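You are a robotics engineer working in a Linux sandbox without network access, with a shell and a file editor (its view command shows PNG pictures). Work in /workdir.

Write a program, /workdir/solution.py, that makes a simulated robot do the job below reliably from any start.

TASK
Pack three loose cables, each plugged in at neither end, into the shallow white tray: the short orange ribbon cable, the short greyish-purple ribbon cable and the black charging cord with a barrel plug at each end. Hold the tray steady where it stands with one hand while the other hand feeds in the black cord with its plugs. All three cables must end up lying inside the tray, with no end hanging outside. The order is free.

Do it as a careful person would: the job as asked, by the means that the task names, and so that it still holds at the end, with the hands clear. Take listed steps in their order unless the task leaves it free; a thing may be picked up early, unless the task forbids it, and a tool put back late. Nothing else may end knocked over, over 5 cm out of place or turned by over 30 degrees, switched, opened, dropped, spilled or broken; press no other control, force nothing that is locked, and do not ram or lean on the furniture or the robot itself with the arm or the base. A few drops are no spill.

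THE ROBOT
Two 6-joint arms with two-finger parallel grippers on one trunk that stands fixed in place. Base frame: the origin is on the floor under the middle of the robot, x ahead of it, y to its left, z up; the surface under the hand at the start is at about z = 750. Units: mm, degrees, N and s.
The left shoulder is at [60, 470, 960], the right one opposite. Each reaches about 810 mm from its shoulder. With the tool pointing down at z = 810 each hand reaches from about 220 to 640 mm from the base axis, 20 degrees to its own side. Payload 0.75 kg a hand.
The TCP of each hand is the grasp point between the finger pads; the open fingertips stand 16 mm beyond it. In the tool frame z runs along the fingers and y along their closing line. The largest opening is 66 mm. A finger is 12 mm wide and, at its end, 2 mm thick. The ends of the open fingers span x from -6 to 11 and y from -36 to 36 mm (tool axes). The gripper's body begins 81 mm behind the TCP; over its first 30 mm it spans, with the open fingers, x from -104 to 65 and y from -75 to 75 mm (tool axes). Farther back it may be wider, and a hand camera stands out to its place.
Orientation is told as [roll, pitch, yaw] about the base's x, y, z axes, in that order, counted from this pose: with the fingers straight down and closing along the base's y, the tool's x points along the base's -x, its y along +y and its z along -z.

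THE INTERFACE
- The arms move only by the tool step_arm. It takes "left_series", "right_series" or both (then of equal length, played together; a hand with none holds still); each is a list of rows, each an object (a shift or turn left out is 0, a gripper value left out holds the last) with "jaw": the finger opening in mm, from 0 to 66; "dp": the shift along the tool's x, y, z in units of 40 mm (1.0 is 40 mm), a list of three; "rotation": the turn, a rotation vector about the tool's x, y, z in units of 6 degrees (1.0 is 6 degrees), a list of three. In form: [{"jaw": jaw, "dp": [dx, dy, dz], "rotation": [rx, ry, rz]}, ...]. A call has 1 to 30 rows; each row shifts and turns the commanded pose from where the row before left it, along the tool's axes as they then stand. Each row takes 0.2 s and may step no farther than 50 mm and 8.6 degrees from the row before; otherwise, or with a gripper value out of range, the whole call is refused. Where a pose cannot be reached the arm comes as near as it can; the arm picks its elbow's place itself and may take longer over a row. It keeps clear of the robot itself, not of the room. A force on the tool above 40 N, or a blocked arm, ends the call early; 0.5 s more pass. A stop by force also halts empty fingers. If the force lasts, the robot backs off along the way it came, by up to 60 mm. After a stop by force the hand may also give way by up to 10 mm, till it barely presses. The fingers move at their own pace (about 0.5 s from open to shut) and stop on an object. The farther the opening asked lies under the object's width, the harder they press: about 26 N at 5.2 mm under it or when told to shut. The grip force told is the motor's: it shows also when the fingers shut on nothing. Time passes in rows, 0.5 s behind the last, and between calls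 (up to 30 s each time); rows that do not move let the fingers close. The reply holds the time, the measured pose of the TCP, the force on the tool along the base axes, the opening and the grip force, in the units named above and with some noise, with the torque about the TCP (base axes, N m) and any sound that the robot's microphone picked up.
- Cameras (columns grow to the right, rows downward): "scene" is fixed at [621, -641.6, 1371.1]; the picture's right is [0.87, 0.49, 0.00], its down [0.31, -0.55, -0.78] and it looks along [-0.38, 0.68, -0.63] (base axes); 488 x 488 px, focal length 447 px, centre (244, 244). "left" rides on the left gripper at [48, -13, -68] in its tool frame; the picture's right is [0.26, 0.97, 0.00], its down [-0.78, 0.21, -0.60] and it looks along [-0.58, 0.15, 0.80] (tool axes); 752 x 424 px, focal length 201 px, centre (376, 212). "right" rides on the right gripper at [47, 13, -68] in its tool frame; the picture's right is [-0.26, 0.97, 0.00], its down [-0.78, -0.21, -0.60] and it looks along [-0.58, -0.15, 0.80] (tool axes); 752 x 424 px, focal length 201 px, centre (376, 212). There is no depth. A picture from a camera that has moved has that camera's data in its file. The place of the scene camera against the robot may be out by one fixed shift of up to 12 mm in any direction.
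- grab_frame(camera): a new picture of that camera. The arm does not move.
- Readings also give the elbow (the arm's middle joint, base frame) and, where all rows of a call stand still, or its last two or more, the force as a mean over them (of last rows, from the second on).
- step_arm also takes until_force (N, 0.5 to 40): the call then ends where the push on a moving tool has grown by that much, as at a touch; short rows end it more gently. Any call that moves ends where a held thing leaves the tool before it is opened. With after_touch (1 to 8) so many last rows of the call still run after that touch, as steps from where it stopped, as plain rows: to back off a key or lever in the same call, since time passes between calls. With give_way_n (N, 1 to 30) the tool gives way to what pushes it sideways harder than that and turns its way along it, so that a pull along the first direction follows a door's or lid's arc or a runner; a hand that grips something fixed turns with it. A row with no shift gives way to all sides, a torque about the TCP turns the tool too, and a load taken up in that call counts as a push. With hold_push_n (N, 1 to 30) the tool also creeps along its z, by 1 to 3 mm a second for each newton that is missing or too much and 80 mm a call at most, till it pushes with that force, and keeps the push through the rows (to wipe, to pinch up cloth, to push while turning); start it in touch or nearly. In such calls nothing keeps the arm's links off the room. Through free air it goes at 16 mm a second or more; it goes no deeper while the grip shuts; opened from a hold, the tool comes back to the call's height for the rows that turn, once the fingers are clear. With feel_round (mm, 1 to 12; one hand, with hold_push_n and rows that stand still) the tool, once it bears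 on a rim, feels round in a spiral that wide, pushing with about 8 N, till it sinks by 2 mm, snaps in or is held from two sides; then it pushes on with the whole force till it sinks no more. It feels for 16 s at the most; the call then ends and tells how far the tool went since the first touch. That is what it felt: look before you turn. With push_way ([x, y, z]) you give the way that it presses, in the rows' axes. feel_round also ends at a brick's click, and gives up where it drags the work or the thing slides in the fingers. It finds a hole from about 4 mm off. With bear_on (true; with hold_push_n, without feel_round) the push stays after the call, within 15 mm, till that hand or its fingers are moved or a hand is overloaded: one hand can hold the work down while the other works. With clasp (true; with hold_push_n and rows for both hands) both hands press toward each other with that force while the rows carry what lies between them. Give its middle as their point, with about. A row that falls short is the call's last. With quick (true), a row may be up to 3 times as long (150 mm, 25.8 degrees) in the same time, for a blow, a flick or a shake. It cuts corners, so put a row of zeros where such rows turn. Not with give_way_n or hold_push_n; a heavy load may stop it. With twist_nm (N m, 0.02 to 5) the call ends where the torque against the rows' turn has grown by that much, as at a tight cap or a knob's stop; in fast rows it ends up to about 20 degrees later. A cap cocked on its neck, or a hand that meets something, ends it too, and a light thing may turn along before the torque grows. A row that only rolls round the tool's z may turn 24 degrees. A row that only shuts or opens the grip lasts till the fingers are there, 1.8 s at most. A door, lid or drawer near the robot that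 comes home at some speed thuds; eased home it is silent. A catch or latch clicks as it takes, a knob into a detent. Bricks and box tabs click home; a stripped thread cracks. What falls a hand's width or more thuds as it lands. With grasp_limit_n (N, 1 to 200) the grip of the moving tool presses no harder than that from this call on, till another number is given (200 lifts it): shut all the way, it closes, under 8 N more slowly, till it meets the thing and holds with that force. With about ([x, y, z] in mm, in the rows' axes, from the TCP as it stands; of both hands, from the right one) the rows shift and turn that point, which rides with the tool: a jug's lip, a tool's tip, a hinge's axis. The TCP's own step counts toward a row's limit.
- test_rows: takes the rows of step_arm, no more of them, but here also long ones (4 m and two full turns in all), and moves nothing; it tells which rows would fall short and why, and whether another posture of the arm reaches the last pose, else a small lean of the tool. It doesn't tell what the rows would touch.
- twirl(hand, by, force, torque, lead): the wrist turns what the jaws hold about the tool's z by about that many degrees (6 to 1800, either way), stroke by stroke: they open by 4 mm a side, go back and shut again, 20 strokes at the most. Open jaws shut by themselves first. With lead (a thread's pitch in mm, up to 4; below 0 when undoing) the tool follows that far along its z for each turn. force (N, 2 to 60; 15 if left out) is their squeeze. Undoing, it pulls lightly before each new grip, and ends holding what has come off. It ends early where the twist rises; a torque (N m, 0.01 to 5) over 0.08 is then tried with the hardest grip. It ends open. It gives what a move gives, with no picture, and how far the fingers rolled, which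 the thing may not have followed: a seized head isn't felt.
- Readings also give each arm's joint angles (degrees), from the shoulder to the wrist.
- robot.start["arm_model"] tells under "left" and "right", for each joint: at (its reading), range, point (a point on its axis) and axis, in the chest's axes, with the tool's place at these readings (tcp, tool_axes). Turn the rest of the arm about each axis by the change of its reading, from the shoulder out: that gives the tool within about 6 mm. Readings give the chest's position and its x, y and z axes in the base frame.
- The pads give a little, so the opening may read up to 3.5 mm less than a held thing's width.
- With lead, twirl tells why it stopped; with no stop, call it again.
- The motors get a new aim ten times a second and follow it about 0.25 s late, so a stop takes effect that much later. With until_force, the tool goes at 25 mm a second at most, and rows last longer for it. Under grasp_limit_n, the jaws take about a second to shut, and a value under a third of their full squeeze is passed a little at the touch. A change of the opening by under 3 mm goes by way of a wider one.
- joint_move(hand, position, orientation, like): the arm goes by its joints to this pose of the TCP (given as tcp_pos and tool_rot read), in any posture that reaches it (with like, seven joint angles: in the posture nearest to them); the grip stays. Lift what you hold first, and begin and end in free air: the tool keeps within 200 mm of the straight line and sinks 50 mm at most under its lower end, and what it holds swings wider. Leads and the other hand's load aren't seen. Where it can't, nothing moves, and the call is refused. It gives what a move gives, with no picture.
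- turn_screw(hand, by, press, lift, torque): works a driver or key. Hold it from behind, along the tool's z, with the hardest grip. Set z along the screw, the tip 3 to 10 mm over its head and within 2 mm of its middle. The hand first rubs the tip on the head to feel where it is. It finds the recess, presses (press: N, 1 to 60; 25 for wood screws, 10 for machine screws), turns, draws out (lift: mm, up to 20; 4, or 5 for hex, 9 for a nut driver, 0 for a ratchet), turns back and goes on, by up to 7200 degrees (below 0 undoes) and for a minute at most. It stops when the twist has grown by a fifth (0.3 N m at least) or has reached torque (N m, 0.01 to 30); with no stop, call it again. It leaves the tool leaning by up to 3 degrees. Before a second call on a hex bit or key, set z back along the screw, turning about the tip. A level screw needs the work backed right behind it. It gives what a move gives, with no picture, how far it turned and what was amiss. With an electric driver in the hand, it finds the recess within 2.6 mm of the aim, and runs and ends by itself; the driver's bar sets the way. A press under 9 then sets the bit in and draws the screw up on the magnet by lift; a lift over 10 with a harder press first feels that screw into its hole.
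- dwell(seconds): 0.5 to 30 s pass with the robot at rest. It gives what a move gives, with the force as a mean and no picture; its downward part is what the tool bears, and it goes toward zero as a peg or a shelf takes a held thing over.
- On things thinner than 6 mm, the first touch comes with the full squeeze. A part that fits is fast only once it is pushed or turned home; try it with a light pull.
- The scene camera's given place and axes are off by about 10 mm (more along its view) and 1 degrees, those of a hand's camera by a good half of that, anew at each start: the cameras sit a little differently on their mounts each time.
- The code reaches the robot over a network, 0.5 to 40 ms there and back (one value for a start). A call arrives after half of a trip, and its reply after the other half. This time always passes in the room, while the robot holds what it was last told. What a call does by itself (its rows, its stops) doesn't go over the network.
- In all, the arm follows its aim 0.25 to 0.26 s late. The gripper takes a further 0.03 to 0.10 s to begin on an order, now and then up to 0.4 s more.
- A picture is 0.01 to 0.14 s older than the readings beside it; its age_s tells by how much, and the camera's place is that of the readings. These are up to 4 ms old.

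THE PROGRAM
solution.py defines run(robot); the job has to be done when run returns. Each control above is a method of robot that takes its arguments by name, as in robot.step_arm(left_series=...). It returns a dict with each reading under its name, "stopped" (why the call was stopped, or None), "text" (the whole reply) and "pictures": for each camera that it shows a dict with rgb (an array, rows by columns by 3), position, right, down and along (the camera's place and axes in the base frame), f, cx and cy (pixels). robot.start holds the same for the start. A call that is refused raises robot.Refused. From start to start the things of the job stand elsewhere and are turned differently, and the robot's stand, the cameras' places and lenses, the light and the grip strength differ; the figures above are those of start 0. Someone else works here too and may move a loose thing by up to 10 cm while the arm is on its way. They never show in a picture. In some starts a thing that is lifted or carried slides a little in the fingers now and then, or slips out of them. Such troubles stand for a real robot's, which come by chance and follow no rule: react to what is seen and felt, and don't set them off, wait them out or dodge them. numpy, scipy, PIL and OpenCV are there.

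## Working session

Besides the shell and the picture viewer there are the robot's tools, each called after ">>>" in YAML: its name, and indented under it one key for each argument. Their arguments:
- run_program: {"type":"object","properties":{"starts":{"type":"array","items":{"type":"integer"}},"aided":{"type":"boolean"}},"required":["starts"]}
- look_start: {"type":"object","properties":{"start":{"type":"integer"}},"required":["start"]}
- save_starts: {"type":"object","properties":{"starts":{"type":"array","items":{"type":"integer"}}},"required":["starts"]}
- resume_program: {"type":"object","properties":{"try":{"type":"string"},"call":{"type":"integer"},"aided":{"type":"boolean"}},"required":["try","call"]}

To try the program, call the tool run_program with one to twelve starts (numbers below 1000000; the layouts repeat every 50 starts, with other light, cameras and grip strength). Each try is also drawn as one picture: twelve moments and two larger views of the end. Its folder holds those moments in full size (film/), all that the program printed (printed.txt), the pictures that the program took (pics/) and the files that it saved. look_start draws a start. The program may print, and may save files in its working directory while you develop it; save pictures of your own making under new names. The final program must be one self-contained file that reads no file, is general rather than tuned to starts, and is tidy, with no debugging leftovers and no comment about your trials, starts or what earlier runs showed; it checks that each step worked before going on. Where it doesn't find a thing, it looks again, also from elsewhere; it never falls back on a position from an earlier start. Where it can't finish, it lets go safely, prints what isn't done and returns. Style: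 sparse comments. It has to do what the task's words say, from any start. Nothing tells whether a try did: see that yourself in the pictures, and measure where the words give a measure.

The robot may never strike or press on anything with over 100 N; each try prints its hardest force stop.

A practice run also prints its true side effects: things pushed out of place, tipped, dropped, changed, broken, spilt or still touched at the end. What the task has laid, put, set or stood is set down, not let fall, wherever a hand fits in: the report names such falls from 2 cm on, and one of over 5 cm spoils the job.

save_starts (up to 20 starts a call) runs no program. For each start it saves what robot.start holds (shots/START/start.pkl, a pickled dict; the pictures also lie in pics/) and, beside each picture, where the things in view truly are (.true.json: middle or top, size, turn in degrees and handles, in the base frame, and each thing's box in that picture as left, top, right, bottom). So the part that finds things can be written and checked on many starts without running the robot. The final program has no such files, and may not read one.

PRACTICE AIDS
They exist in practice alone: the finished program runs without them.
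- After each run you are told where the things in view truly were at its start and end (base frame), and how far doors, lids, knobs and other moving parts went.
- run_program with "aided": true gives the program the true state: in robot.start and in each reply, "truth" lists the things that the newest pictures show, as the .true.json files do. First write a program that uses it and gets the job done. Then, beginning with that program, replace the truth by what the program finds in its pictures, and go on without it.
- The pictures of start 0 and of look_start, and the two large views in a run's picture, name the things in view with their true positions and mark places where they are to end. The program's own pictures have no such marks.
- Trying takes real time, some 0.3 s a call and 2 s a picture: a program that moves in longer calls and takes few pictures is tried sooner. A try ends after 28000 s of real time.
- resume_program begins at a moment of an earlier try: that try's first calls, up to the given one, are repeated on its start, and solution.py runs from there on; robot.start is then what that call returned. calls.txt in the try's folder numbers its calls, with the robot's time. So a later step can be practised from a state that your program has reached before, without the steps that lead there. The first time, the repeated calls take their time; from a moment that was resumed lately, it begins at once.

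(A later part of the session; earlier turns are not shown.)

```bash
cd /workdir; cat src/55_trace.py src/58_scene.py src/60_carry.py src/65_hold.py
```

```text
def usual(image, where, otherwise):
    return np.median(image[where]) if where.any() else otherwise


def darkness(view):
    """Black lines, allowing for how they fade with distance, and black plugs; the tray's shadow is brown."""
    top = cv2.GaussianBlur(view.rgb.max(2), (0, 0), 0.6)
    close, wide = (cv2.morphologyEx(top, cv2.MORPH_CLOSE, disc(r)) for r in (4, 8))
    around = np.minimum(close, cv2.medianBlur(top.astype(np.uint8), 13) + 4.0)
    line = (around - top) / np.maximum(around - 22, 45) / np.clip(165 * view.nearness(), 0.45, 0.78)
    dark = np.maximum((line - 0.35) / 0.55, (0.42 - (top + 4) / (wide + 4)) / 0.18).clip(0, 1)
    r, _, b = np.moveaxis(cv2.GaussianBlur(np.log(view.rgb + 4), (0, 0), 0.6), -1, 0)
    brown = (r - b) / usual(r - b, (r - b > 0.35) & view.free, 0.7)
    return dark * np.where(view.by_tray, np.clip((0.8 - brown) / 0.25, 0, 1), 1)


def orangeness(view):
    """Thin things that are redder than the wood or the tray."""
    r, g, b = np.moveaxis(cv2.GaussianBlur(np.log(view.rgb + 12), (0, 0), 1.0), -1, 0)
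    red = r - g
    least = np.where(view.on_tray, usual(red, view.on_tray, 0) + 0.08, usual(red, (r - b > 0.4) & view.free, 0.3) - 0.03)
    ground = np.maximum(cv2.morphologyEx(red, cv2.MORPH_OPEN, disc(9)), least)
    return np.clip((red - ground - 0.05) / 0.2, 0, 1) * np.clip((r - np.log(55)) / 0.4, 0, 1)


def purpleness(view):
    """Thin bluish-grey things, darker than their ground but not black; they stand out less on grey than on wood."""
    r, g, b = np.moveaxis(cv2.GaussianBlur(np.log(view.rgb + 12), (0, 0), 1.0), -1, 0)
    ground = cv2.morphologyEx(b - r, cv2.MORPH_OPEN, disc(7))
    ground = np.where(view.on_tray, np.maximum(ground, usual(b - r, view.on_tray, 0) - 0.02), ground)
    warmth = (-ground).clip(0, 0.8)
    blue = (b - r - ground) / (0.11 + 0.55 * warmth)
    dim_red, dim_blue = (cv2.morphologyEx(c, cv2.MORPH_CLOSE, disc(7)) - c for c in (r, b))
    return (np.clip((blue - 0.2) / 0.8, 0, 1) * np.clip((0.35 - (g - r)) / 0.15, 0, 1)
            * np.clip(dim_red / 0.25, 0, 1) * np.clip((0.8 - 0.7 * warmth - dim_blue) / 0.15, 0, 1))


def woodiness(view):
    r, g, b = np.moveaxis(view.rgb, -1, 0)
    return ((r > g) & (r > 1.12 * b) & (r > 40)).astype(np.float32)


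def matness(view):
    r, g, b = np.moveaxis(view.rgb, -1, 0)
    return ((g > 1.5 * r) & (g > 50)).astype(np.float32)


def grounds(views, grid, tray):
    """Where the table shows wood, with the tray on it, and where it shows a mat."""
    masks = []
    for kind in (woodiness, matness):
        total, weight = fuse(views, [v.masked(kind(v)) for v in views], grid, TABLE, tray)[:2]
        masks.append(total > 0.6 * weight + 1e-6)
    return masks[0] | (tray.outside(grid.points(0)) < 5), masks[1]


def plain(mask, grid):
    """A ground without its edges, the thin things on it filled in."""
    return cv2.erode(cv2.dilate(mask.astype(np.uint8), disc(int(15 / grid.step))), disc(int(21 / grid.step))) > 0


class Field:
    """How well all views agree on a kind of thing, at each place above plain ground."""
    UNSEEN = 0.15

    def __init__(self, views, kind, low, high, tray, step, upright):
        self.views, self.grid, self.rise, self.upright = views, Grid(low, high, step), 2 * step, upright
        for view in views:
            view.outline(tray)
        images = [v.masked(np.sqrt(kind(v))) for v in views]
        self.levels = np.arange(TABLE + 1.5, TABLE + (60 if upright else 81 / step), self.rise)
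        total, self.weight, squares = np.moveaxis([fuse(views, images, self.grid, z, tray) for z in self.levels], 1, 0)
        value = ((total + 0.05 * self.UNSEEN ** 0.5) / (self.weight + 0.05)) ** 2
        witnesses = self.weight ** 2 / (squares + 1e-9)
        value = np.minimum(value, np.maximum(0.32 + 1.5 * (witnesses - (2.4 if upright else 1)), 0.1))
        wood, mat = grounds(views, self.grid, tray)
        heights = self.levels[:, None, None]
        over_plain = np.where(heights < TABLE + 7, plain(wood, self.grid) | plain(mat, self.grid),
                              plain(wood | mat, self.grid))
        self.depth = tray.outside(self.grid.points(0))
        wall = (np.abs(self.depth + Tray.WALL / 2) < 2.5) & (heights < Tray.RIM)
        afloat = heights - TABLE - (50 if upright else 10 + 26 * np.clip(1.2 - self.depth / 75, 0, 1))
        value = value * np.clip(1 - afloat / 25, 0, 1)
        self.value = np.where(over_plain & ~wall, value, np.minimum(value, self.UNSEEN))

    def at(self, points):
        cells = self.grid.cells(points)
        levels = (points[..., 2] - self.levels[0]) / self.rise
        return ndimage.map_coordinates(self.value, [levels, cells[..., 1], cells[..., 0]], order=1)


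STRIDE = 4.0


def extend(field, path, cable, level):
    """The best smooth continuation of a path along the field's ridge, by beam search."""
    swerves = np.array(list(product(np.linspace(-1, 1, 7), (-1, -0.5, 0, 0.5, 1) if field.upright else (-0.5, 0, 0.5))))
    prices = 0.25 * (swerves ** 2).sum(1)
    aside, aloft = np.radians(cable.bend * swerves).T
    turns = np.c_[np.cos(aloft) * np.cos(aside), np.cos(aloft) * np.sin(aside), np.sin(aloft)]
    paths, scores = path[None], np.zeros(1)
    best = (0.0, path)
    while paths.shape[1] * STRIDE < 1.1 * cable.length and scores[0] > best[0] - 2.5:
        last = unit((paths[:, -1] - paths[:, -2]) * [1, 1, 0.9])
        side = way(heading(last) + 90)
        steps = turns @ np.stack([last, side, np.cross(last, side)], 1)
        ends = paths[:, -1:] + STRIDE * steps
        sunk = (TABLE - 1 - ends[..., 2]).clip(0)
        ends[..., 2] = ends[..., 2].clip(TABLE + 2, field.levels[-1])
        found = field.at(ends) - level - 0.0015 * (ends[..., 2] - TABLE)
        totals = scores[:, None] + found - prices - sunk - (0.08 if field.upright else 0.4) * steps[..., 2] ** 2
        rows, columns = np.unravel_index(np.argsort(-totals, None)[:700], totals.shape)
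        ends, totals, found = ends[rows, columns], totals[rows, columns], found[rows, columns]
        if paths.shape[1] > 4:
            apart = paths[rows, :-3] - ends[:, None]
            sight = unit(sum(sharpness(v, ends[0]) * unit(v.eye - ends[0]) for v in field.views))
            nearest = norm(apart - 0.93 * (apart @ sight)[..., None] * sight).min(1)
            totals = totals - (np.maximum(found, 0) + 0.1) * np.clip((5.0 - nearest) / 1.5, 0, 1)
        order = np.argsort(-totals)
        keys = np.c_[np.round(ends / [1.5, 1.5, 2.5]), np.round(heading(ends - paths[rows, -1]) / 20)][order]
        keep = order[np.sort(np.unique(keys, axis=0, return_index=True)[1])][:120]
        paths, scores = np.concatenate([paths[rows[keep]], ends[keep, None]], 1), totals[keep]
        if scores[0] > best[0]:
            best = (scores[0], paths[0])
    return best


def traces(field, cable, level=0.25, count=4, where=True):
    """Cables in the field as (score, points), the best first."""
    flat, levels = (field.value * where).max(0), (field.value * where).argmax(0)
    seeds = cv2.GaussianBlur(flat * field.weight.min(0).clip(0, 1), (0, 0), 1.0) * (flat > level + 0.1)
    places, rays = field.grid.points(0), way(np.arange(0, 180, 10))
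    found = []
    for _ in range(count):
        row, column = np.unravel_index(seeds.argmax(), seeds.shape)
        if seeds[row, column] <= 0:
            break
        seed = at_height(places[row, column], field.levels[levels[row, column]])
        along = rays[field.at(seed + np.arange(-10, 11, 2)[:, None, None] * rays).sum(0).argmax()]
        path = extend(field, np.array([seed - STRIDE * along, seed]), cable, level)[1]
        path = extend(field, path[::-1], cable, level)[1]
        found.append(((field.at(path) - level).sum(), path))
        near = cKDTree(path[:, :2]).query(places[..., :2], distance_upper_bound=12)[0]
        seeds = seeds * np.isinf(near)
    return sorted(found, key=lambda f: -f[0])


def bridged(field, pieces, longest, level):
    """The first piece, joined to another across a gap where something covers the cable, if that makes sense."""
    first = pieces[0]
    best = ((field.at(first) - level).sum() + 3, first)
    apart = [p for p in pieces[1:] if len(p) > 8 and np.median(cKDTree(first).query(p)[0]) > 10]
    for a, b in ((first[::s], p[::t]) for p in apart for s in (1, -1) for t in (1, -1)):
        before, after = np.cumsum(field.at(a) - level), np.cumsum(field.at(b[::-1]) - level)[::-1]
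        for i, j in product(range(max(3, len(a) - 18), len(a)), range(min(18, len(b) - 3))):
            gap = b[j] - a[i]
            bends = wrap(heading(np.array([a[i] - a[i - 3], b[j + 3] - b[j]])) - heading(gap))
            score = before[i] + after[j] - 0.05 * norm(gap) - ((bends / 35) ** 2).sum()
            if score > best[0] and norm(gap) < 55 and (i + len(b) - j) * STRIDE + norm(gap) < longest:
                best = (score, resample(np.vstack([a[:i + 1], b[j:]]), STRIDE))
    return best[1]


class Cable:
    """A cable's look, its full and its least visible length, and its sharpest bend in a stride."""

    def __init__(self, name, kind, length, least, bend):
        self.name, self.kind, self.length, self.least, self.bend = name, kind, length, least, bend
        self.points, self.sure = None, None


def with_ends(points, reach):
    """The points, carried on straight and level beyond both ends."""
    t = np.arange(STRIDE, reach + 1, STRIDE)[:, None]
    k = min(3, len(points) - 1)
    first, last = (p[0] + t * way(heading(p[0] - p[k])) for p in (points, points[::-1]))
    return np.vstack([first[::-1], points, last])


def about(points, margin):
    """A few points that cover these and a margin round them."""
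    picks = points[np.linspace(0, len(points) - 1, 7).astype(int)]
    return np.vstack([at_height(p, TABLE + 8) + margin * way(np.arange(4) * 90.0 + 25 * i)
                      for i, p in enumerate(picks)])


def unsure_ends(points, views, region):
    """The places just beyond a trace's ends that lie off the region or don't show well in two views."""
    ends = with_ends(points, 20)[[0, -1]]
    shares = np.array([np.nan_to_num(v.sample(v.free.astype(np.float32), ends + 5 * UP)) * sharpness(v, ends)
                       for v in views] + [(0, 0)])
    off = ((ends < region.min(0) - 55) | (ends > region.max(0) + 55))[:, :2].any(1)
    return ends[off | (np.sort(shares, 0)[-2] < 0.07)]


def is_at_fingertips(cable, views):
    counts = []
    for view in views:
        column, row = view.project(view.tool[0]).astype(int)
        counts.append((view.masked(cable.kind(view))[row - 45:row + 25, column - 50:column + 50] > 0.5).sum())
    return np.median(counts) > 120


class Scene:
    """What is known of the tray and the cables, and the looking that renews it."""

    def __init__(self, rig):
        self.rig = rig
        self.cord = Cable('the black cord', darkness, 430, 390, 32)
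        self.orange = Cable('the orange ribbon', orangeness, 140, 90, 40)
        self.purple = Cable('the purple ribbon', purpleness, 140, 70, 40)
        self.cables = [self.cord, self.orange, self.purple]
        self.ground = Grid((120, -700), (680, 900), 4.0)
        self.tray, self.wood = None, None
        self.holding = False

    def take_stock(self, views):
        self.tray = find_tray(views)
        for y in (150, 350, -100):
            self.tray = self.tray or find_tray(self.look(ring((350, y), 150)))
        if self.tray is None:
            raise Trouble('the tray is not in sight')
        wood = plain(grounds(views, self.ground, self.tray)[0], self.ground)
        self.wood = self.ground.step * (ndimage.distance_transform_edt(wood) - ndimage.distance_transform_edt(~wood)) + 6
        rough = [self.trace(cable, views, np.array([(230, -480, 0), (580, 520, 0)]), 2.0) for cable in self.cables]
        for cable, (points, whole) in zip(self.cables, rough):
            if not whole or points[:, 2].max() > TABLE + 22:
                self.find(cable, points)

    def room_at(self, points):
        """How far points lie within the bare part of the table."""
        cells = self.ground.cells(points)
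        return ndimage.map_coordinates(self.wood, [cells[..., 1], cells[..., 0]], order=1, cval=-99)

    def look(self, points, least=3):
        rig = self.rig
        arm = rig.left if self.holding or points[:, 1].mean() > -10 else rig.right
        if not self.holding:
            rig.park(rig.other(arm))
        return watch(rig, arm, points, least)

    def see_tray(self, also=np.zeros((0, 3)), least=4):
        views = []
        for radius in (100, 200, 260):
            views += self.look(np.vstack([ring(self.tray.centre, radius), also]), least)
            tray = fit_rim(views, self.tray) or find_tray(views)
            if tray:
                self.tray = tray
                return views
        raise Trouble('the tray is not in sight')

    def field(self, cable, views, region, step=1.5, upright=False):
        return Field(views, cable.kind, region.min(0) - 60, region.max(0) + 60, self.tray, step, upright)

    def trace(self, cable, views, region, step=1.5, share=1.0, level=0.25):
        """The likeliest piece of a cable, and whether it was noted: as lying in the tray, or as seen from end to end.

        On the bare table, a share of its least length will do. The orange ribbon may stand up in a loop.
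        """
        pieces = []
        for upright in (False, True) if cable is self.orange else (False,):
            field = self.field(cable, views, region, step, upright)
            found = [p for score, p in traces(field, cable, level) if score > 12 * level and self.room_at(p).max() > -70]
            if not found:
                continue
            points = bridged(field, found, 1.1 * cable.length, level)
            length, least = len(points) * STRIDE, cable.least * (share if np.median(self.room_at(points)) > 0 else 1)
            whole = length >= least and (share < 0.6 or not len(unsure_ends(points, views, region)))
            packed = self.tray.outside(points).max() < -2 and length > 0.35 * cable.least
            pieces.append((whole or packed, points, field.at(points)))
            if packed or length >= cable.least:
                break
        noted, points, sure = max(pieces, key=lambda piece: (piece[0], len(piece[1])), default=(False, None, None))
        if noted:
            cable.points, cable.sure = points, sure
        return points, noted

    def find(self, cable, *guesses):
        """Looks for a cable near each of these sets of points, then farther off, then all over the table."""
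        places = [about(near, margin) for margin in (25, 120) for near in guesses if near is not None]
        places += [ring((340, y), 150) for y in (150, -130, 400, -400, 680)[:5 if cable is self.cord else 4]]
        for region in places:
            views = self.see_tray() if self.tray.outside(region).max() < 25 else self.look(region, 5)
            for share in (1.0, 0.8, 0.55):
                points, whole = self.trace(cable, views, region, share=share)
                if whole:
                    return
                if cable is not self.cord and is_at_fingertips(cable, views):
                    raise Stuck('%s hangs on the fingers' % cable.name)
                if points is None or len(points) * STRIDE < 0.3 * cable.least or share < 0.6:
                    break
                radius = np.clip(0.5 * (cable.length - len(points) * STRIDE), 55, 130)
                ends = unsure_ends(points, views, region)
                rings = [ring(end, radius) for end in (ends if len(ends) else points[[0, -1]])]
                for place in rings if np.ptp(rings, axis=0).max() > 130 else [np.vstack(rings)]:
                    views += self.look(place)
                region = np.vstack([region] + rings)
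        raise Trouble('%s is not in sight' % cable.name)

    def is_in(self, cable):
        return self.tray.outside(cable.points).max() < -2

    def others(self, cable):
        return np.vstack([with_ends(c.points, 8 if c is self.cord else 20) for c in self.cables if c is not cable])

    def is_unchanged(self, view, cable=None, points=None):
        """Whether one picture agrees with where the tray, and these points of a cable, were last seen."""
        top = view.rgb.max(2)
        coloured = view.masked((top - view.rgb.min(2) > 0.36 * top) & (top > 55))
        for side in self.tray.sides(-9, Tray.RIM).reshape(4, -1, 3):
            found = view.sample(coloured, side)
            found = found[np.isfinite(found) & (sharpness(view, side) > 0.02)]
            if len(found) > 12 and found.mean() > 0.7:
                return False
        if cable is None:
            return True
        view.outline(self.tray)
        found = view.sample(view.masked(cv2.dilate(cable.kind(view), disc(7))), points)
        found = found[np.isfinite(found)]
        return len(found) < 4 or found.mean() > 0.3

    def stray(self, cable, views, region, ceiling):
        """The longest run of a cable that is outside the tray, on its rim or above the ceiling."""
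        field, tray = self.field(cable, views, region), self.tray
        best = (0.9, None)
        where = (field.depth > -3) | (field.levels > ceiling)[:, None, None]
        for _, points in traces(field, cable, count=5, where=where):
            depth, sure = tray.outside(points), field.at(points)
            loose = len(points) * STRIDE > 0.3 * cable.length and np.median(self.room_at(points)) > 5
            if depth.min() > 2 and not loose:
                continue
            excess = np.maximum(depth + 3, points[:, 2] - ceiling)
            runs, count = ndimage.label(ndimage.binary_closing(np.pad(excess > 0, 2), [1, 1, 1])[2:-2])
            for run in (np.flatnonzero(runs == k + 1) for k in range(count)):
                score = ((sure[run] - 0.33).clip(0) * np.where(depth[run] > -3, 1, 0.35)).sum()
                if score > best[0]:
                    best = (score, Stray(cable, points, sure, excess, run[0], run[-1]))
        return best[1]


class Stray(namedtuple('Stray', 'cable points sure excess first last')):
    @property
    def run(self):
        return self.points[self.first:self.last + 1]


def glide(marks):
    """Points and headings in small steps through marks of (point, heading)."""
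    marks = np.array([np.r_[p, h] for p, h in marks])
    steps = [marks[:1]]
    for a, b in zip(marks[:-1], marks[1:]):
        n = int(max(norm(b[:3] - a[:3]) / 22, abs(b[3] - a[3]) / 18)) + 1
        steps.append(a + np.linspace(0, 1, n + 1)[1:, None] * (b - a))
    steps = np.vstack(steps)
    return steps[:, :3], steps[:, 3]


class Carry:
    """A way to pinch a cable at the first mark and take it along the others."""

    def __init__(self, rig, arm, tray, marks):
        self.rig, self.arm = rig, arm
        self.points, headings = glide(marks)
        plans = [rig.plan(arm, self.points, headings + flip, JAW, tray) + (headings + flip,) for flip in (0, 180)]
        self.cost, self.leans, self.yaws = min(plans, key=lambda plan: plan[0])

    def pose(self, i):
        """The fingertips' pose, raised by as much as a leaning finger's corner dips."""
        R = leaning(self.leans[i], self.yaws[i])
        return self.points[i] + UP * max(3 * R[2, 0], -8 * R[2, 0]), R

    def hover(self, jaw):
        p, R = self.pose(0)
        self.rig.travel(self.arm, self.rig.joints(self.arm, hovering(p, R), R), jaw=jaw, wait=1)

    def approach(self):
        rig, arm = self.rig, self.arm
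        p, R = self.pose(0)
        rig.slide(arm, p - 14 * R[:, 2])
        rig.settle(arm)
        rig.slide(arm, p - 2.5 * R[:, 2], speed=5, free=False)
        rig.sink(arm, p[2])

    def pinch(self, least):
        self.rig.jaws(self.arm, 0, wait=1, grasp_limit_n=15)
        if not least <= self.arm.width < 12:
            raise Trouble('the fingers have missed their grip')

    def take(self, steps):
        self.arm.bias = np.zeros(6)
        path = [self.rig.joints(self.arm, *self.pose(i)) for i in steps]
        self.rig.play({self.arm: path}, 14.0, free=False)


def easiest(options, make, tries=10, enough=4.0):
    """The best carry among options of (cost, ...), trying the cheapest first."""
    best, total = None, np.inf
    options = sorted(options, key=lambda option: option[0])
    for i, option in enumerate(options[:6 * tries]):
        if option[0] >= total or (best is not None and (i >= tries or best.cost < enough)):
            break
        carry = make(*option[1:])
        if option[0] + carry.cost < total:
            best, total = carry, option[0] + carry.cost
    return best


def hold_poses(tray):
    """Poses that hold the rim, as (cost, point, axes, pinches): a pinch along a wall, or fingers laid across it."""
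    poses = []
    for normal in np.vstack([np.eye(2), -np.eye(2)]):
        along = np.array([-normal[1], normal[0]])
        half, out = abs(along @ tray.HALF), tray.yaw + heading(normal)
        for t in np.linspace(-half + 28, half - 28, int(half / 14)):
            place = tray.world(normal * (tray.HALF - tray.WALL / 2) + t * along, tray.RIM)
            for tilt in range(-55, 56, 5):
                for yaw in (out + 90, out - 90):
                    R = leaning(tilt * way(out + 90)[:2], yaw)
                    poses.append((0.0, place - UP * (9 - max(3 * R[2, 0], -8 * R[2, 0])), R, True))
        for t in (-half + 14, -half + 30, 0, half - 30, half - 14):
            place = tray.world(normal * tray.HALF + t * along, tray.RIM)
            for swing in range(-45, 46, 15):
                for tilt in (42, 48, 54):
                    R = leaning(tilt * way(out + swing)[:2], out + swing + 180)
                    R = R if R[2, 0] < 0 else R * [-1, -1, 1]
                    if t * swing >= 0:
                        poses.append((2.0 + (swing / 60) ** 2, place - R @ [11.5, 0, -12], R, False))
        corner = tray.world((normal + along) * (tray.HALF - 0.3 * tray.ROUND), tray.RIM)
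        for swing in range(-15, 106, 15):
            for tilt in (48, 54, 58):
                R = leaning(tilt * way(out + swing)[:2], out + swing + 180)
                R = R if R[2, 0] < 0 else R * [-1, -1, 1]
                poses.append((2.5 + ((swing - 45) / 60) ** 2, corner - R @ [10, 0, -7], R, False))
    return poses


def best_holds(rig, tray, cable, doubt):
    """Hold poses for the right hand, in the order of the room that they leave the left hand and a loose cable."""
    poses = hold_poses(tray)
    base, p, R, pinches = map(np.array, zip(*poses))
    q, cost = rig.awkwardness(rig.right, p, R, 10, (np.full((1, 3), 9e3), np.zeros(1)))
    wrists = p[:, None] - R[:, None, :, 2] * np.array([0, 50, 100])[:, None]
    near = cKDTree(cable[:, :2]).query(wrists[..., :2])[0].min(1)
    cost = base + 0.7 * cost + 6 * np.maximum(0, 1 - near / 80) + [doubt(point) for point in p]
    ring = tray.world([(0, 0), (0, 0), (35, 18), (35, -18), (-35, 18), (-35, -18)], TABLE + 8)
    leans, yaws = LEANS[::5], np.arange(0, 360, 60)
    turns = leaning(np.tile(leans, (len(yaws), 1)), np.repeat(yaws, len(leans)))
    points, turns = np.repeat(ring, len(turns), 0), np.tile(turns, (len(ring), 1, 1))
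    holds = []
    for i in np.argsort(cost):
        if np.isinf(cost[i]) or (holds and cost[i] > min(h[0] for h in holds)):
            break
        room = rig.awkwardness(rig.left, points, turns, 12, rig.obstacle(rig.left, q[i]))[1]
        room = (room.reshape(-1, len(leans)) + (norm(leans) / 35) ** 2).min(1).clip(max=6).mean()
        holds.append((cost[i] + room, p[i], R[i], pinches[i]))
    return [h[1:] for h in sorted(holds, key=lambda h: h[0])]
```

```bash
cd /workdir; cat src/70_job.py src/90_run.py; cat dev/dump.py
```

```text
FLOOR = TABLE + 2
RELEASE = FLOOR + 12
CARRY = TABLE + 44


def pinch_spots(points, sure, others):
    """Each point's heading, and the cost of doubt and of other strands that the fingers would meet there."""
    n = np.arange(len(points))
    headings = heading(points[np.minimum(n + 2, n[-1])] - points[np.maximum(n - 2, 0)])
    costs = 8 * (0.55 - ndimage.minimum_filter1d(sure, 3)).clip(0)
    above = (norm(points[:, None, :2] - points[:, :2]) < 18) * (points[:, 2] - points[:, 2:])
    costs += (above.max(1) - 12).clip(0) / 8
    for strands, price in ((points, 0.7), (others, 2.5)):
        d = strands - points[:, None]
        along, across = (np.abs((d * way(headings + a)[:, None]).sum(-1)) for a in (0, 90))
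        met = np.clip((13 - along) / 4, 0, 1) * np.clip((JAW / 2 + 9 - across) / 4, 0, 1) * (d[..., 2] > -16)
        if strands is points:
            met = met * (np.abs(n[:, None] - n) > 4)
        costs += price * met.max(1, initial=0)
    return headings, costs


def plug_of(points):
    """Where to pinch the plug at the first point, and its heading."""
    k = min(5, len(points) - 1)
    return (points[k // 2] + points[(k + 1) // 2]) / 2, heading(points[0] - points[k])


def dragged(points, path):
    """Where a limp cord lies after its nearer end has been led along a path."""
    chain = resample(min(points, points[::-1], key=lambda p: norm(p[0] - path[0])), 12)
    for head in resample(path, 12):
        chain[0] = head
        for a, b in zip(chain[:-1], chain[1:]):
            b += unit(a - b) * max(0, norm(a - b) - 12)
    return chain


class Job:
    def __init__(self, robot):
        self.rig = Rig(robot)
        self.scene = Scene(self.rig)
        self.left, self.right = self.rig.arms
        self.misses, self.last_hand, self.flattened, self.views = [], None, 0, []

    def level_under(self, point):
        """How deep the fingertips go to pinch a cable at this point."""
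        depth = self.scene.tray.outside(point)
        return at_height(point, max(FLOOR if depth < 0 else TABLE, point[2] - 8))

    def doubt(self, point):
        """Keeps the fingers from trying again where they have failed."""
        return 3.0 * sum(norm((point - miss)[:2]) < 9 for miss in self.misses)

    def carry(self, arm, marks):
        return Carry(self.rig, arm, self.scene.tray, marks)

    def lift(self, arm, point, h, place, spin, height):
        """A carry that lifts a point of a cable with heading h to this height, turns it and lowers it to a place."""
        p = self.level_under(point)
        return self.carry(arm, [(p, h), (at_height(p, height), h), (at_height(place, height), h + spin),
                                (place, h + spin)])

    def grasp(self, carry, cable, points):
        if carry is None:
            raise Trouble('there is no way to take hold of %s' % cable.name)
        self.misses.append(carry.points[0])
        carry.hover(JAW)
        near = points[norm((points - carry.points[0])[:, :2]) < 22]
        if not self.scene.is_unchanged(self.rig.snap(carry.arm), cable, near):
            raise Trouble('something has been moved')
        carry.approach()
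        carry.pinch(0.8 if cable is self.scene.cord else -1)
        self.last_hand = carry.arm

    def move(self, carry, cable, points):
        """Takes a cable along a carry and sets it down; the hand ends open and clear."""
        self.grasp(carry, cable, points)
        carry.take(range(1, len(carry.points)))
        self.rig.let_go(carry.arm)
        if not self.rig.is_empty(carry.arm):
            carry.take([-1])
            self.rig.let_go(carry.arm, 30)
        self.misses.pop()

    def attempt(self, step, *arguments):
        """Runs a step; where it goes wrong, sets down what is held and frees the hands."""
        try:
            return step(*arguments)
        except Trouble as trouble:
            print('Setback:', trouble)
            self.free_hands()

    def shift(self, step, cable, *arguments):
        """Attempts a step that moves a cable, then looks where that has got to."""
        self.last_hand = None
        expected = self.attempt(step, *arguments)
        if expected is None:
            self.unhold()
            if self.last_hand is not None:
                expected = np.vstack([cable.points, self.last_hand.pose()[0]])
            self.scene.see_tray()
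        self.locate(cable, expected, cable.points)

    def locate(self, cable, *guesses):
        for _ in range(3):
            try:
                return self.scene.find(cable, *guesses)
            except Stuck as stuck:
                print('Setback:', stuck)
                self.attempt(self.wipe_off)
                guesses = [ring(self.scene.tray.centre, 40)]
        raise Trouble('%s does not come off the fingers' % cable.name)

    def wipe_off(self):
        """Leaves in the tray what hangs on the left hand's fingers."""
        tray = self.scene.tray
        carry = self.carry(self.left, [(tray.world((x, 0), FLOOR + 3), tray.yaw + 90) for x in (0, 25, -25, 0)])
        carry.hover(None)
        carry.approach()
        self.rig.jaws(self.left, 30)
        carry.take(range(1, len(carry.points)))
        self.rig.let_go(self.left)

    def free_hands(self):
        for arm in self.rig.arms:
            if arm.pose()[0][2] < TABLE + 50 and not (arm is self.right and self.scene.holding):
                if 0.4 < arm.width < 11:
                    with suppress(Trouble):
                        self.rig.sink(arm, RELEASE)
                self.rig.let_go(arm)

    def hazard(self, line):
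        """The cost of leading the fingers along a line near or beyond the edge of the bare table."""
        return 5 * (max(0, 1 - self.scene.room_at(line).min(initial=99) / 30)) ** 2

    def lanes(self):
        """Ways on bare table past the tray to its left, as (cost, corners)."""
        tray = self.scene.tray
        outline = tray.sides(2, TABLE)
        (near, right, _), (far, left, _) = outline.min(0), outline.max(0)
        lanes = []
        for gap in (20, 28, 36, 46):
            for x in (near - gap, far + gap):
                for end in (240, 270, 300, 330, 360):
                    corners = np.array([(x, right - 30, 0), (x, left + 20, 0), (end, left + 170, 0),
                                        (end, tray.centre[1] + 505, 0)]) + (TABLE + 12) * UP
                    cost = (self.hazard(resample(corners, 10)) + (46 - gap) / 15 + abs(end - x) / 150
                            + abs(end - 310) / 100 + max(0, 215 - x) / 10)
                    lanes.append((cost, corners))
        return sorted(lanes, key=lambda lane: lane[0])

    def drag(self, points, corners):
        """The cost and the marks of leading the plug at the first point through corners."""
        p, h = plug_of(points)
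        p = self.level_under(p)
        marks = [(p, h), (at_height(p, max(p[2], corners[0][2])), h)]
        for a, b in zip([marks[-1][0]] + list(corners[:-1]), corners):
            h += wrap(heading(b - a) - h)
            marks += [(a + (b - a) * min(0.9, 45 / norm(b - a)), h), (b, h)]
        line = resample(np.array([p for p, _ in marks[1:]]), 10)
        if self.scene.tray.outside(line[3:]).min(initial=99) < 14:
            return np.inf, marks
        return len(line) / 15 + self.hazard(line[6:]) + np.ptp([h for _, h in marks]) / 200 + self.doubt(p), marks

    def is_tangled(self, ribbon):
        if self.scene.is_in(ribbon):
            return False
        return cKDTree(self.scene.cord.points[:, :2]).query(with_ends(ribbon.points, 20)[:, :2])[0].min() < 8

    def untangle(self, ribbon):
        """The left hand pins the ribbon while the right one draws the cord clear of it."""
        scene, cord = self.scene, self.scene.cord.points
        headings, costs = pinch_spots(ribbon.points, ribbon.sure, scene.others(ribbon))
        room = cKDTree(cord[:, :2]).query(ribbon.points[:, :2])[0].clip(max=30)
        options = [(costs[i] + self.doubt(p) + (30 - room[i]) / 20, [(self.level_under(p), headings[i])] * 2)
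                   for i, p in list(enumerate(ribbon.points))[2:-2]]
        self.rig.park(self.right)
        self.grasp(easiest(options, lambda marks: self.carry(self.left, marks)), ribbon, ribbon.points)
        self.misses.pop()
        self.rig.jaws(self.left, 0, wait=0, grasp_limit_n=200)
        middle = ribbon.points.mean(0)
        options = [self.drag(points, [np.array([x, middle[1] - 530, TABLE + 10])])
                   for points in (cord, cord[::-1]) for x in (270, 320, 370)]
        carry = easiest(options, lambda marks: self.carry(self.right, marks))
        self.move(carry, scene.cord, cord)
        self.rig.let_go(self.left)
        return dragged(cord, carry.points)

    def stow(self, ribbon):
        """Lays a ribbon in the tray in the shape that it has."""
        tray, points = self.scene.tray, ribbon.points
        shape, others = with_ends(points, 22), self.scene.others(ribbon)
        headings, costs = pinch_spots(points, ribbon.sure, others)
        places = tray.world([(x, y) for x in range(-48, 49, 8) for y in range(-24, 25, 8)])
        taken = cKDTree(others[:, :2])
        options = []
        for i in range(2, len(points) - 2, 2):
            hang = (norm(shape - points[i]).max() / 60) ** 2 + ((i - len(points) / 2) * STRIDE / 50) ** 2
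            for spin in range(-150, 181, 30):
                laid = (shape - points[i]) @ turn(np.radians(spin) * UP).T + places[:, None]
                margin = -tray.outside(laid).max(1)
                crowd = np.maximum(0, 1 - taken.query(laid[..., :2])[0] / 20).mean(1)
                fit = np.maximum(0, (20 - margin) / 9) ** 2 + 4 * crowd - np.abs(tray.local(laid.mean(1))[:, 0]) / 50
                options.append((costs[i] + self.doubt(points[i]) + hang + fit.min() + abs(spin) / 300,
                                i, spin, places[fit.argmin()]))

        def make(i, spin, place):
            return self.lift(self.left, points[i], headings[i], at_height(place, RELEASE), spin, CARRY + 28)
        self.rig.park(self.right)
        self.move(easiest(options, make, tries=16, enough=1.5), ribbon, points)
        return ring(tray.centre, 40)

    def is_far(self, point, reach=650):
        return norm((point - self.left.shoulder)[:2]) > reach

    def hand_over(self, ribbon):
        """The right hand lays a ribbon within the left hand's reach."""
        points, others = ribbon.points, self.scene.others(ribbon)
        headings, costs = pinch_spots(points, ribbon.sure, others)
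        options = []
        for spot in (np.array([x, y, RELEASE]) for x in (260, 300, 340, 380) for y in (-70, -30, 10)):
            room = min(self.scene.tray.outside(spot), norm((others - spot)[:, :2]).min())
            price = max(0, 80 - room) / 12 + abs(spot[0] - 330) / 80 + abs(spot[1]) / 80 + 2 * self.is_far(spot, 570)
            options += [(price + costs[i] + self.doubt(points[i]) + abs(i - len(points) / 2) / 8, i, spot)
                        for i in range(2, len(points) - 2, 2)]
        self.rig.park(self.left)
        carry = easiest(options, lambda i, spot: self.lift(self.right, points[i], headings[i], spot, 0, CARRY))
        self.move(carry, ribbon, points)
        return ring(carry.points[-1], 40)

    def fetch(self):
        """Drags the cord round the tray to the left hand's side; the right hand brings it within reach first.

        The cord would take the tray along at the corner, so it goes on from there only while the tray is held.
        """
        cord, lanes = self.scene.cord, self.lanes()
        ends = (cord.points, cord.points[::-1])
        options = []
        for points in ends:
            for price, corners in [] if self.is_far(points[0]) else lanes[:12]:
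                ahead = corners[:, 1] - points[0][1] > [-40, 40, 40, 40]
                route = corners[ahead & [True, True, self.scene.holding, self.scene.holding]]
                if len(route):
                    cost, marks = self.drag(points, route)
                    options.append((cost + price, marks))
        if not self.scene.holding:
            self.rig.park(self.right)
        carry = easiest(options, lambda marks: self.carry(self.left, marks), enough=9)
        if carry is None:
            self.unhold()
            entry = lanes[0][1][0]
            routes = [[np.array([x, min(entry[1] - 20, 0), TABLE + 10])] for x in (300, 350, 400)]
            routes += [[corners[0], corners[0] * [1, 0, 1] + [0, 30, 0]] for _, corners in lanes[:3] if entry[1] < 0]
            options = [(cost + abs(route[-1][0] - entry[0]) / 200, marks) for points in ends for route in routes
                       if not self.is_far(route[-1]) for cost, marks in [self.drag(points, route)]]
            self.rig.park(self.left)
            carry = easiest(options, lambda marks: self.carry(self.right, marks))
        self.move(carry, cord, cord.points)
        return dragged(cord.points, carry.points)

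    def hold(self, cable):
        """The right hand pinches a wall of the tray, or bears on its rim where that is out of reach."""
        rig, arm = self.rig, self.right
        rig.park(self.left)
        holds = best_holds(rig, self.scene.tray, cable, self.doubt)
        if not holds:
            raise Trouble('the right hand does not reach the tray')
        p, R, pinches = holds[0]
        rig.travel(arm, rig.joints(arm, p + 50 * unit(UP - R[:, 2]), R), jaw=22 if pinches else 0, wait=1)
        if not self.scene.is_unchanged(rig.snap(arm)):
            raise Trouble('the tray has been moved')
        self.misses.append(p)
        rig.slide(arm, p + 18 * UP)
        rig.settle(arm)
        rig.slide(arm, p + (0 if pinches else 3) * UP, speed=5, free=False)
        if pinches:
            rig.sink(arm, p[2] + 1)
            rig.jaws(arm, 0, wait=4, grasp_limit_n=8)
            self.scene.holding = arm.width > 1
            rig.jaws(arm, 0, wait=0, grasp_limit_n=200)
        else:
            self.scene.holding = rig.descend(arm, p[2] - 8, 7) and arm.pose()[0][2] < p[2] + 6
        if not self.scene.holding:
            raise Trouble('the right hand has missed the rim')
        self.misses.pop()

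    def unhold(self):
        if self.scene.holding:
            self.rig.let_go(self.right, JAW * (self.right.width > 0.8))
            self.scene.holding = False

    def wind_in(self, tail, loose):
        """A carry that rolls the tail, which begins with its free end, into a loop in the tray."""
        tray = self.scene.tray
        p, h = plug_of(tail)
        p = self.level_under(p)
        line = heading(tray.centre - tail[-1 if not loose else 0])
        headings = np.unwrap(heading(tail[:-3] - tail[3:])[::-1], period=360)
        curl = wrap(headings[0] - line) + headings[-1] - headings[0]
        slack = 170 if loose else run_length(tail)[-1] - norm(tail[-1] - tray.centre) + 30
        wanted, radius = np.clip(np.degrees(slack / 28), 60, 400), np.clip(slack / 8, 12, 26)
        options = []
        for sense in (1, -1):
< truncated lines 307-340 >
...              cost = costs[i] + self.doubt(points[i]) + abs(i - apex) / 12 + (most >= 30) * (170 - abs(spin)) / 50
                options.append((cost, i, spin, place))

        def make(i, spin, place):
            return self.lift(self.left, points[i], headings[i], at_height(place, RELEASE), spin, CARRY)
        return easiest(options, make, tries=24, enough=2.5)

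    def feed(self, stray):
        points, carry = stray.points, None
        tails = [points[:stray.last + 1]] if stray.first == 0 else []
        tails += [points[stray.first:][::-1]] if stray.last == len(points) - 1 else []
        tails = sorted((t for t in tails if len(t) > 5), key=lambda t: self.scene.tray.outside(t[0]))
        if len(tails) == 2 and len(points) * STRIDE > 330:
            carry = self.wind_in(tails[0][:60], True)
        elif tails and self.scene.tray.outside(tails[-1][0]) > 10:
            carry = self.wind_in(tails[-1], False)
        self.move(carry or self.tuck_in(stray), stray.cable, points)
        return True

    def next_stray(self, known=None):
        """Looks at the tray, and at these points of a cable outside it, for what is still to be brought in."""
        scene = self.scene
        near = [] if known is None else known[norm(known - scene.tray.centre) < 330]
        also = about(near, 15) if len(near) else np.zeros((0, 3))
        self.views = views = scene.see_tray(also, least=7)
        region = np.vstack([ring(scene.tray.centre, 130), also])
        ceiling = Tray.RIM + (8 if self.flattened < 3 else 99)
        for looks in range(3):
            stray = next(filter(None, (scene.stray(cable, views, region, ceiling) for cable in scene.cables)), None)
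            if stray is None:
                return None
            ends = stray.points[[0, -1]] if looks == 0 else unsure_ends(stray.points, views, region)
            ends = ends[scene.tray.outside(ends) > 20]
            if len(ends) == 0 or looks == 2:
                break
            views += scene.look(ring(ends[0], 70))
            region = np.vstack([region, ring(ends[0], 120)])
        self.flattened += scene.tray.outside(stray.run).max() < -3
        return stray

    def pack_ribbon(self, ribbon):
        scene, handed = self.scene, False
        for _ in range(10):
            if scene.is_in(ribbon):
                return
            tangled = self.is_tangled(ribbon)
            handed = self.is_far(ribbon.points.mean(0), 650 if tangled or handed else 590)
            if handed:
                self.shift(self.hand_over, ribbon, ribbon)
                if tangled:
                    self.locate(scene.cord, scene.cord.points)
            elif tangled:
                self.shift(self.untangle, scene.cord, ribbon)
                self.locate(ribbon, ribbon.points)
            else:
                self.shift(self.stow, ribbon, ribbon)
        if not scene.is_in(ribbon):
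            raise Trouble('%s is not in the tray' % ribbon.name)

    def fetch_cord(self):
        """Brings the cord to the left hand's side; gives what is to be fed in."""
        scene, cord = self.scene, self.scene.cord
        for _ in range(9):
            depth = scene.tray.outside(cord.points)
            if depth.min() < -3:
                return self.next_stray(cord.points)
            if cord.points[:, 1].min() > scene.tray.centre[1]:
                return Stray(cord, cord.points, cord.sure, depth, 0, len(depth) - 1)
            if cord.points[[0, -1], 1].max() > scene.tray.sides(-20, TABLE)[:, 1].max():
                self.hold_tray(cord.points)
            self.shift(self.fetch, cord)
        raise Trouble('the black cord could not be brought to the tray')

    def hold_tray(self, cable):
        """Holds the tray at a place clear of these points of a cable."""
        for attempt in range(6):
            if self.scene.holding:
                return
            if attempt:
                self.scene.see_tray()
            self.attempt(self.hold, cable)
        if not self.scene.holding:
            raise Trouble('the tray could not be held')

    def feed_cord(self, stray):
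        """Brings in one stray after the other, till none is left or the hold has to be changed."""
        failures = 0
        for _ in range(12):
            failures = 0 if self.attempt(self.feed, stray) else failures + 1
            stray = self.next_stray(stray.run if failures or len(stray.run) > 70 else None)
            if stray is None or failures > 1 or norm((stray.run - self.right.pose()[0])[:, :2]).min() < 30:
                return

    def missing(self):
        """The cables that the last look does not show in the tray."""
        scene = self.scene
        region = ring(scene.tray.centre, 60)
        shown = [scene.trace(c, self.views, region, level=0.25 if c is scene.cord else 0.16)[1] for c in scene.cables]
        return [c for c, seen in zip(scene.cables, shown) if not (seen and scene.is_in(c))]

    def work(self):
        """Does the job; gives the names of the cables that are not in the tray at the end."""
        scene, stray = self.scene, None
        scene.take_stock(survey(self.rig))
        for _ in range(6):
            if stray is None:
                for ribbon in (scene.purple, scene.orange):
                    self.attempt(self.pack_ribbon, ribbon)
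                stray = self.attempt(self.fetch_cord)
            if stray is not None:
                self.hold_tray(stray.run)
                self.attempt(self.feed_cord, stray)
            self.unhold()
            stray = self.next_stray()
            undone = [stray.cable] if stray else self.missing()
            if not undone:
                break
            for cable in [] if stray else undone:
                self.attempt(self.locate, cable, cable.points)
        return [cable.name for cable in undone]


def run(robot):
    job = Job(robot)
    try:
        undone = job.work()
        print('Not wholly in the tray: ' + ', '.join(undone) if undone else 'All three cables lie in the tray.')
    except (Trouble, robot.Refused) as trouble:
        print('The cables are not all packed:', trouble)
    finally:
        for step in (job.free_hands, job.unhold, lambda: job.rig.park(job.right), lambda: job.rig.park(job.left)):
            with suppress(Trouble, robot.Refused):
                step()


import pickle, time, re
CAP=1900
np.set_printoptions(precision=1, suppress=True, linewidth=200)
def dump(name, rig, views, **extra):
    out=[]
    for v in views:
        d={k:x for k,x in v.__dict__.items() if k in ('K','q','jaw','other_q','other_jaw','on_tool')}
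        d['rgb']=v.rgb.astype(np.uint8); d['hand']=v.arm.hand; out.append(d)
    st=dict(rig.robot.start); st['pictures']={c:{k:x for k,x in p.items() if k!='rgb'} for c,p in st['pictures'].items()}
    pickle.dump(dict(start=st,views=out,cal=[(a.offset,a.mount) for a in rig.arms],**extra),open(name,'wb'))
def load(name):
    D=pickle.load(open(name,'rb'))
    class R: start=D['start']
    rig=Rig(R)
    for a,(o,m) in zip(rig.arms,D['cal']): a.offset,a.mount=o,m
    V=[]
    for d in D['views']:
        v=View.__new__(View); v.__dict__.update(d); v.rgb=v.rgb.astype(np.float32)
        v.arm=rig.left if d['hand']=='left' else rig.right; v.other=rig.other(v.arm)
        v.place(v.arm.offset,v.arm.mount); v.mask_arms(); V.append(v)
    if 'cal/' not in name: align(V)
    return rig,V,D
import os
def quick_start(robot):
    n=int(os.getcwd().split('start')[-1].split('_')[0]); f=f'/workdir/cal/{n}.pkl'
    rig=Rig(robot)
    if not os.path.exists(f): dump(f,rig,survey(rig))
    r2,V,D=load(f)
    for a,(o,m) in zip(rig.arms,D['cal']): a.offset,a.mount=o,m
    return n,rig,V[:16]
def mosaic(V,g,z=753):
    st=0;W=0
    for v in V:
        f=np.dstack([v.flatten(v.masked(v.rgb[...,k]),g,z) for k in range(3)])
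        d=g.points(z)-v.eye; w=((-d[...,2]/norm(d))**6/norm(d)**2*np.isfinite(f[...,0]))**3
        st=st+np.nan_to_num(f)*w[...,None];W=W+w
    return np.ascontiguousarray((st/(W[...,None]+1e-40))[:,:,::-1].astype(np.uint8))
COUNT=[0]
def show(V,c,r,paths=(),tray=None,text='',marks=None,z=756):
    g=Grid(np.array(c[:2])-r,np.array(c[:2])+r,r/200); im=mosaic(V,g,z)
    def px(p): x,y=g.cells(p); return int(round(399-y)),int(round(399-x))
    im=np.ascontiguousarray(im[:400,:400].transpose(1,0,2)[::-1,::-1])
    if tray is not None:
        for p in tray.sides(-2.5,750): cv2.circle(im,px(p),0,(255,0,255),-1)
    for P,col in zip(paths,((0,255,0),(255,255,0),(0,0,255))):
        if P is None: continue
        for p in P[::2]: cv2.circle(im,px(p),1,col,-1)
        for p in P[::10]: cv2.putText(im,'%d'%(p[2]-750),(px(p)[0]+5,px(p)[1]),0,0.4,(0,255,255),1)
    if marks is not None:
        for p,h in zip(*marks): cv2.arrowedLine(im,px(p),px(p+8*way(h)),(255,0,0),1,tipLength=0.3)
    cv2.putText(im,text,(3,392),0,0.45,(255,255,255),1)
    cv2.imwrite('m%02d.png'%COUNT[0],im); COUNT[0]+=1
_send=Rig.send
def _logged(self,rows,**o):
    ok=False
    try:
        _send(self,rows,**o); ok=True
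    finally:
      with open('moves.txt','a') as f:
        for a in rows:
            p=a.pose()[0]; g=a.goal()[0]
            print(LAST.get('calls'),a.hand[0],len(rows[a]),'goal',g,'err',p-g,'F',a.force,'w',a.width,o or '','' if ok else 'STOP',file=f)
Rig.send=_logged
LAST={'calls':0,'clock':0}
class Counted:
    def __init__(s,r): s.r=r; s.start=r.start; s.Refused=r.Refused
    def __getattr__(s,k):
        def f(**a):
            LAST['calls']+=1; r=getattr(s.r,k)(**a); LAST['clock']=r.get('clock',LAST['clock'])
            odd=[l for l in r.get('text','').split('\n') if l.strip() and not re.match(r'(clock|left_|right_|chest|sound|\w+ joints allow)',l)]
            odd=[l for l in odd if not l.startswith("stops so far")]
            if odd and k!='grab_frame' and not r.get('stopped'): log('TEXT',' | '.join(odd)[:300])
            if re.search(r'sound[^\n]*(thud|click|crack)',r.get('text','')): log('SOUND',re.search(r'sound[^\n]*',r['text']).group(0)[:200])
            if LAST['clock']>CAP and not LAST.get('capped'): LAST['capped']=1; log('CAP'); raise RuntimeError('dev cap')
            if 'truth' in r: LAST['truth']=r['truth']
            return r
        return f
import glob
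def stage(job,name,stray=None):
    sc=job.scene
    st=dict(job.rig.robot.start); st['pictures']={c:{k:x for k,x in p.items() if k!='rgb'} for c,p in st['pictures'].items()}
    D=dict(start=st,arms=[a.__dict__ for a in job.rig.arms],tray=(*sc.tray.centre[:2],sc.tray.yaw),wood=sc.wood,holding=sc.holding,
        cables=[(c.points,c.sure) for c in sc.cables],clock=LAST['clock'],calls=LAST['calls'],name=name,
        stray=stray and (sc.cables.index(stray.cable),)+tuple(stray[1:]))
    pickle.dump(D,open('stage_%d_%s.pkl'%(LAST['calls'],name),'wb'))
def restore(job,D):
    sc=job.scene
    for a,d in zip(job.rig.arms,D['arms']): a.__dict__.update(d)
    sc.tray,sc.wood,sc.holding=Tray(*D['tray']),D['wood'],D['holding']
    for c,(p,s) in zip(sc.cables,D['cables']): c.points,c.sure=p,s
    return D['stray'] and Stray(sc.cables[D['stray'][0]],*D['stray'][1:])
def hooks():
    _field=Scene.field
    def field(self,cable,views,region,*a):
        LAST['V'],LAST['region']=views,region
        return _field(self,cable,views,region,*a)
    Scene.field=field
    def pic(sc,P,text,close=False):
        R=LAST['region']; c=(R.min(0)+R.max(0))/2; r=(R.max(0)-R.min(0))[:2].max()/2+30
        if close and (P is None or norm(P-sc.tray.centre).max()<125): c,r=sc.tray.centre,125
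        if len(LAST['V'])<16: dump('v%02d.pkl'%COUNT[0],sc.rig,LAST['V'],c=at_height(c,750),r=r,region=R,tray=(*sc.tray.centre[:2],sc.tray.yaw))
        show(LAST['V'],c,r,[P],sc.tray,'%d '%LAST['calls']+text)
    _trace=Scene.trace
    def trace(self,cable,views,region,step=1.5,share=1.0,level=0.25):
        P,w=_trace(self,cable,views,region,step,share,level)
        if not w: log('m%02d'%COUNT[0],'NOT WHOLE',cable.name[4:10],None if P is None else len(P)*4)
        if (step<2 and views is not LAST['job'].views) or not w: pic(self,P,'%s %s %s'%(cable.name[4:10],None if P is None else len(P)*4,w))
        return P,w
    Scene.trace=trace
    _next=Job.next_stray
    def nxt(self,*a):
        s=_next(self,*a)
        t='no stray' if s is None else '%s %d..%d/%d e%.0f'%(s.cable.name[4:10],s.first,s.last,len(s.points),s.excess[s.first:s.last+1].max())
        log('m%02d'%COUNT[0],t,'tray',self.scene.tray.centre[:2],'%.0f'%self.scene.tray.yaw); pic(self.scene,None if s is None else s.points,t,True); return s
    Job.next_stray=nxt
    _grasp=Job.grasp
    def grasp(self,carry,cable,*a):
        if carry is not None: log(LAST['step'],cable.name[4:10],carry.arm.hand[0],'cost %.1f'%carry.cost,carry.points[0],carry.points[-1][:2],'yaw %.0f %+.0f'%(carry.yaws[0],carry.yaws[-1]-carry.yaws[0]),carry.leans[0],carry.leans[-1])
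        _grasp(self,carry,cable,*a); log('   w',carry.arm.width,'z %.1f'%(carry.arm.pose()[0][2]-carry.pose(0)[0][2]))
    Job.grasp=grasp
    def wrapped(name):
        f=getattr(Job,name)
        def g(self,*a):
            LAST['step']=name
            if name in ('feed','hold','fetch','stow','untangle'): stage(self,name,a[0] if name=='feed' else None)
            r=f(self,*a)
            if name=='hold': log('hold',self.right.pose()[0],'w',self.right.width,'lean %.0f'%np.degrees(np.arccos(-self.right.pose()[1][2,2])))
            return r
        setattr(Job,name,g)
    for name in ('feed','hold','fetch','stow','untangle','wind_in','tuck_in','wipe_off','hand_over'): wrapped(name)
_print=print
def log(*a):
    with open('log.txt','a') as f: _print(LAST['calls'],'%.0fs'%LAST['clock'],*a,file=f)
def print(*a,**k):
    if not k and os.path.exists('moves.txt'): log(*a)
    _print(*a,**k)
_survey=survey; _run=run; _Job=Job
def run(robot):
    global survey, Job
    hooks(); robot=Counted(robot); n=int(os.getcwd().split('start')[-1].split('_')[0]); clock=robot.start.get('clock',0)
    if clock>1:
        for f in sorted(glob.glob('/workdir/runs/*_start%d/stage_*.pkl'%n)+glob.glob('/workdir/runs/*_start%d_*/stage_*.pkl'%n))[::-1]:
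            D=pickle.load(open(f,'rb'))
            if abs(D['clock']-clock)<0.35: break
        else: raise RuntimeError('no stage at %s'%clock)
        now=robot.start; robot.start=D['start']; job=Job(robot); stray=restore(job,D); LAST['calls']=D['calls']
        for a in job.rig.arms: a.read(now)
        survey=lambda rig: None; job.scene.take_stock=lambda V: None; LAST['job']=job
        if D['name']=='feed':
            job.feed_cord(stray); job.unhold(); job.next_stray(); print([c.name for c in job.missing()]); job.rig.park(job.left); return
    else:
        job=Job(robot); LAST['job']=job; f=f'/workdir/cal/{n}.pkl'
        def survey(rig):
            if not os.path.exists(f):
                V=_survey(rig); dump(f,rig,V); return V
            r2,V,D=load(f)
            for a,(o,m) in zip(rig.arms,D['cal']): a.offset,a.mount=o,m
            return V[-16:]
    Job=lambda robot: job
    _run(robot)
```

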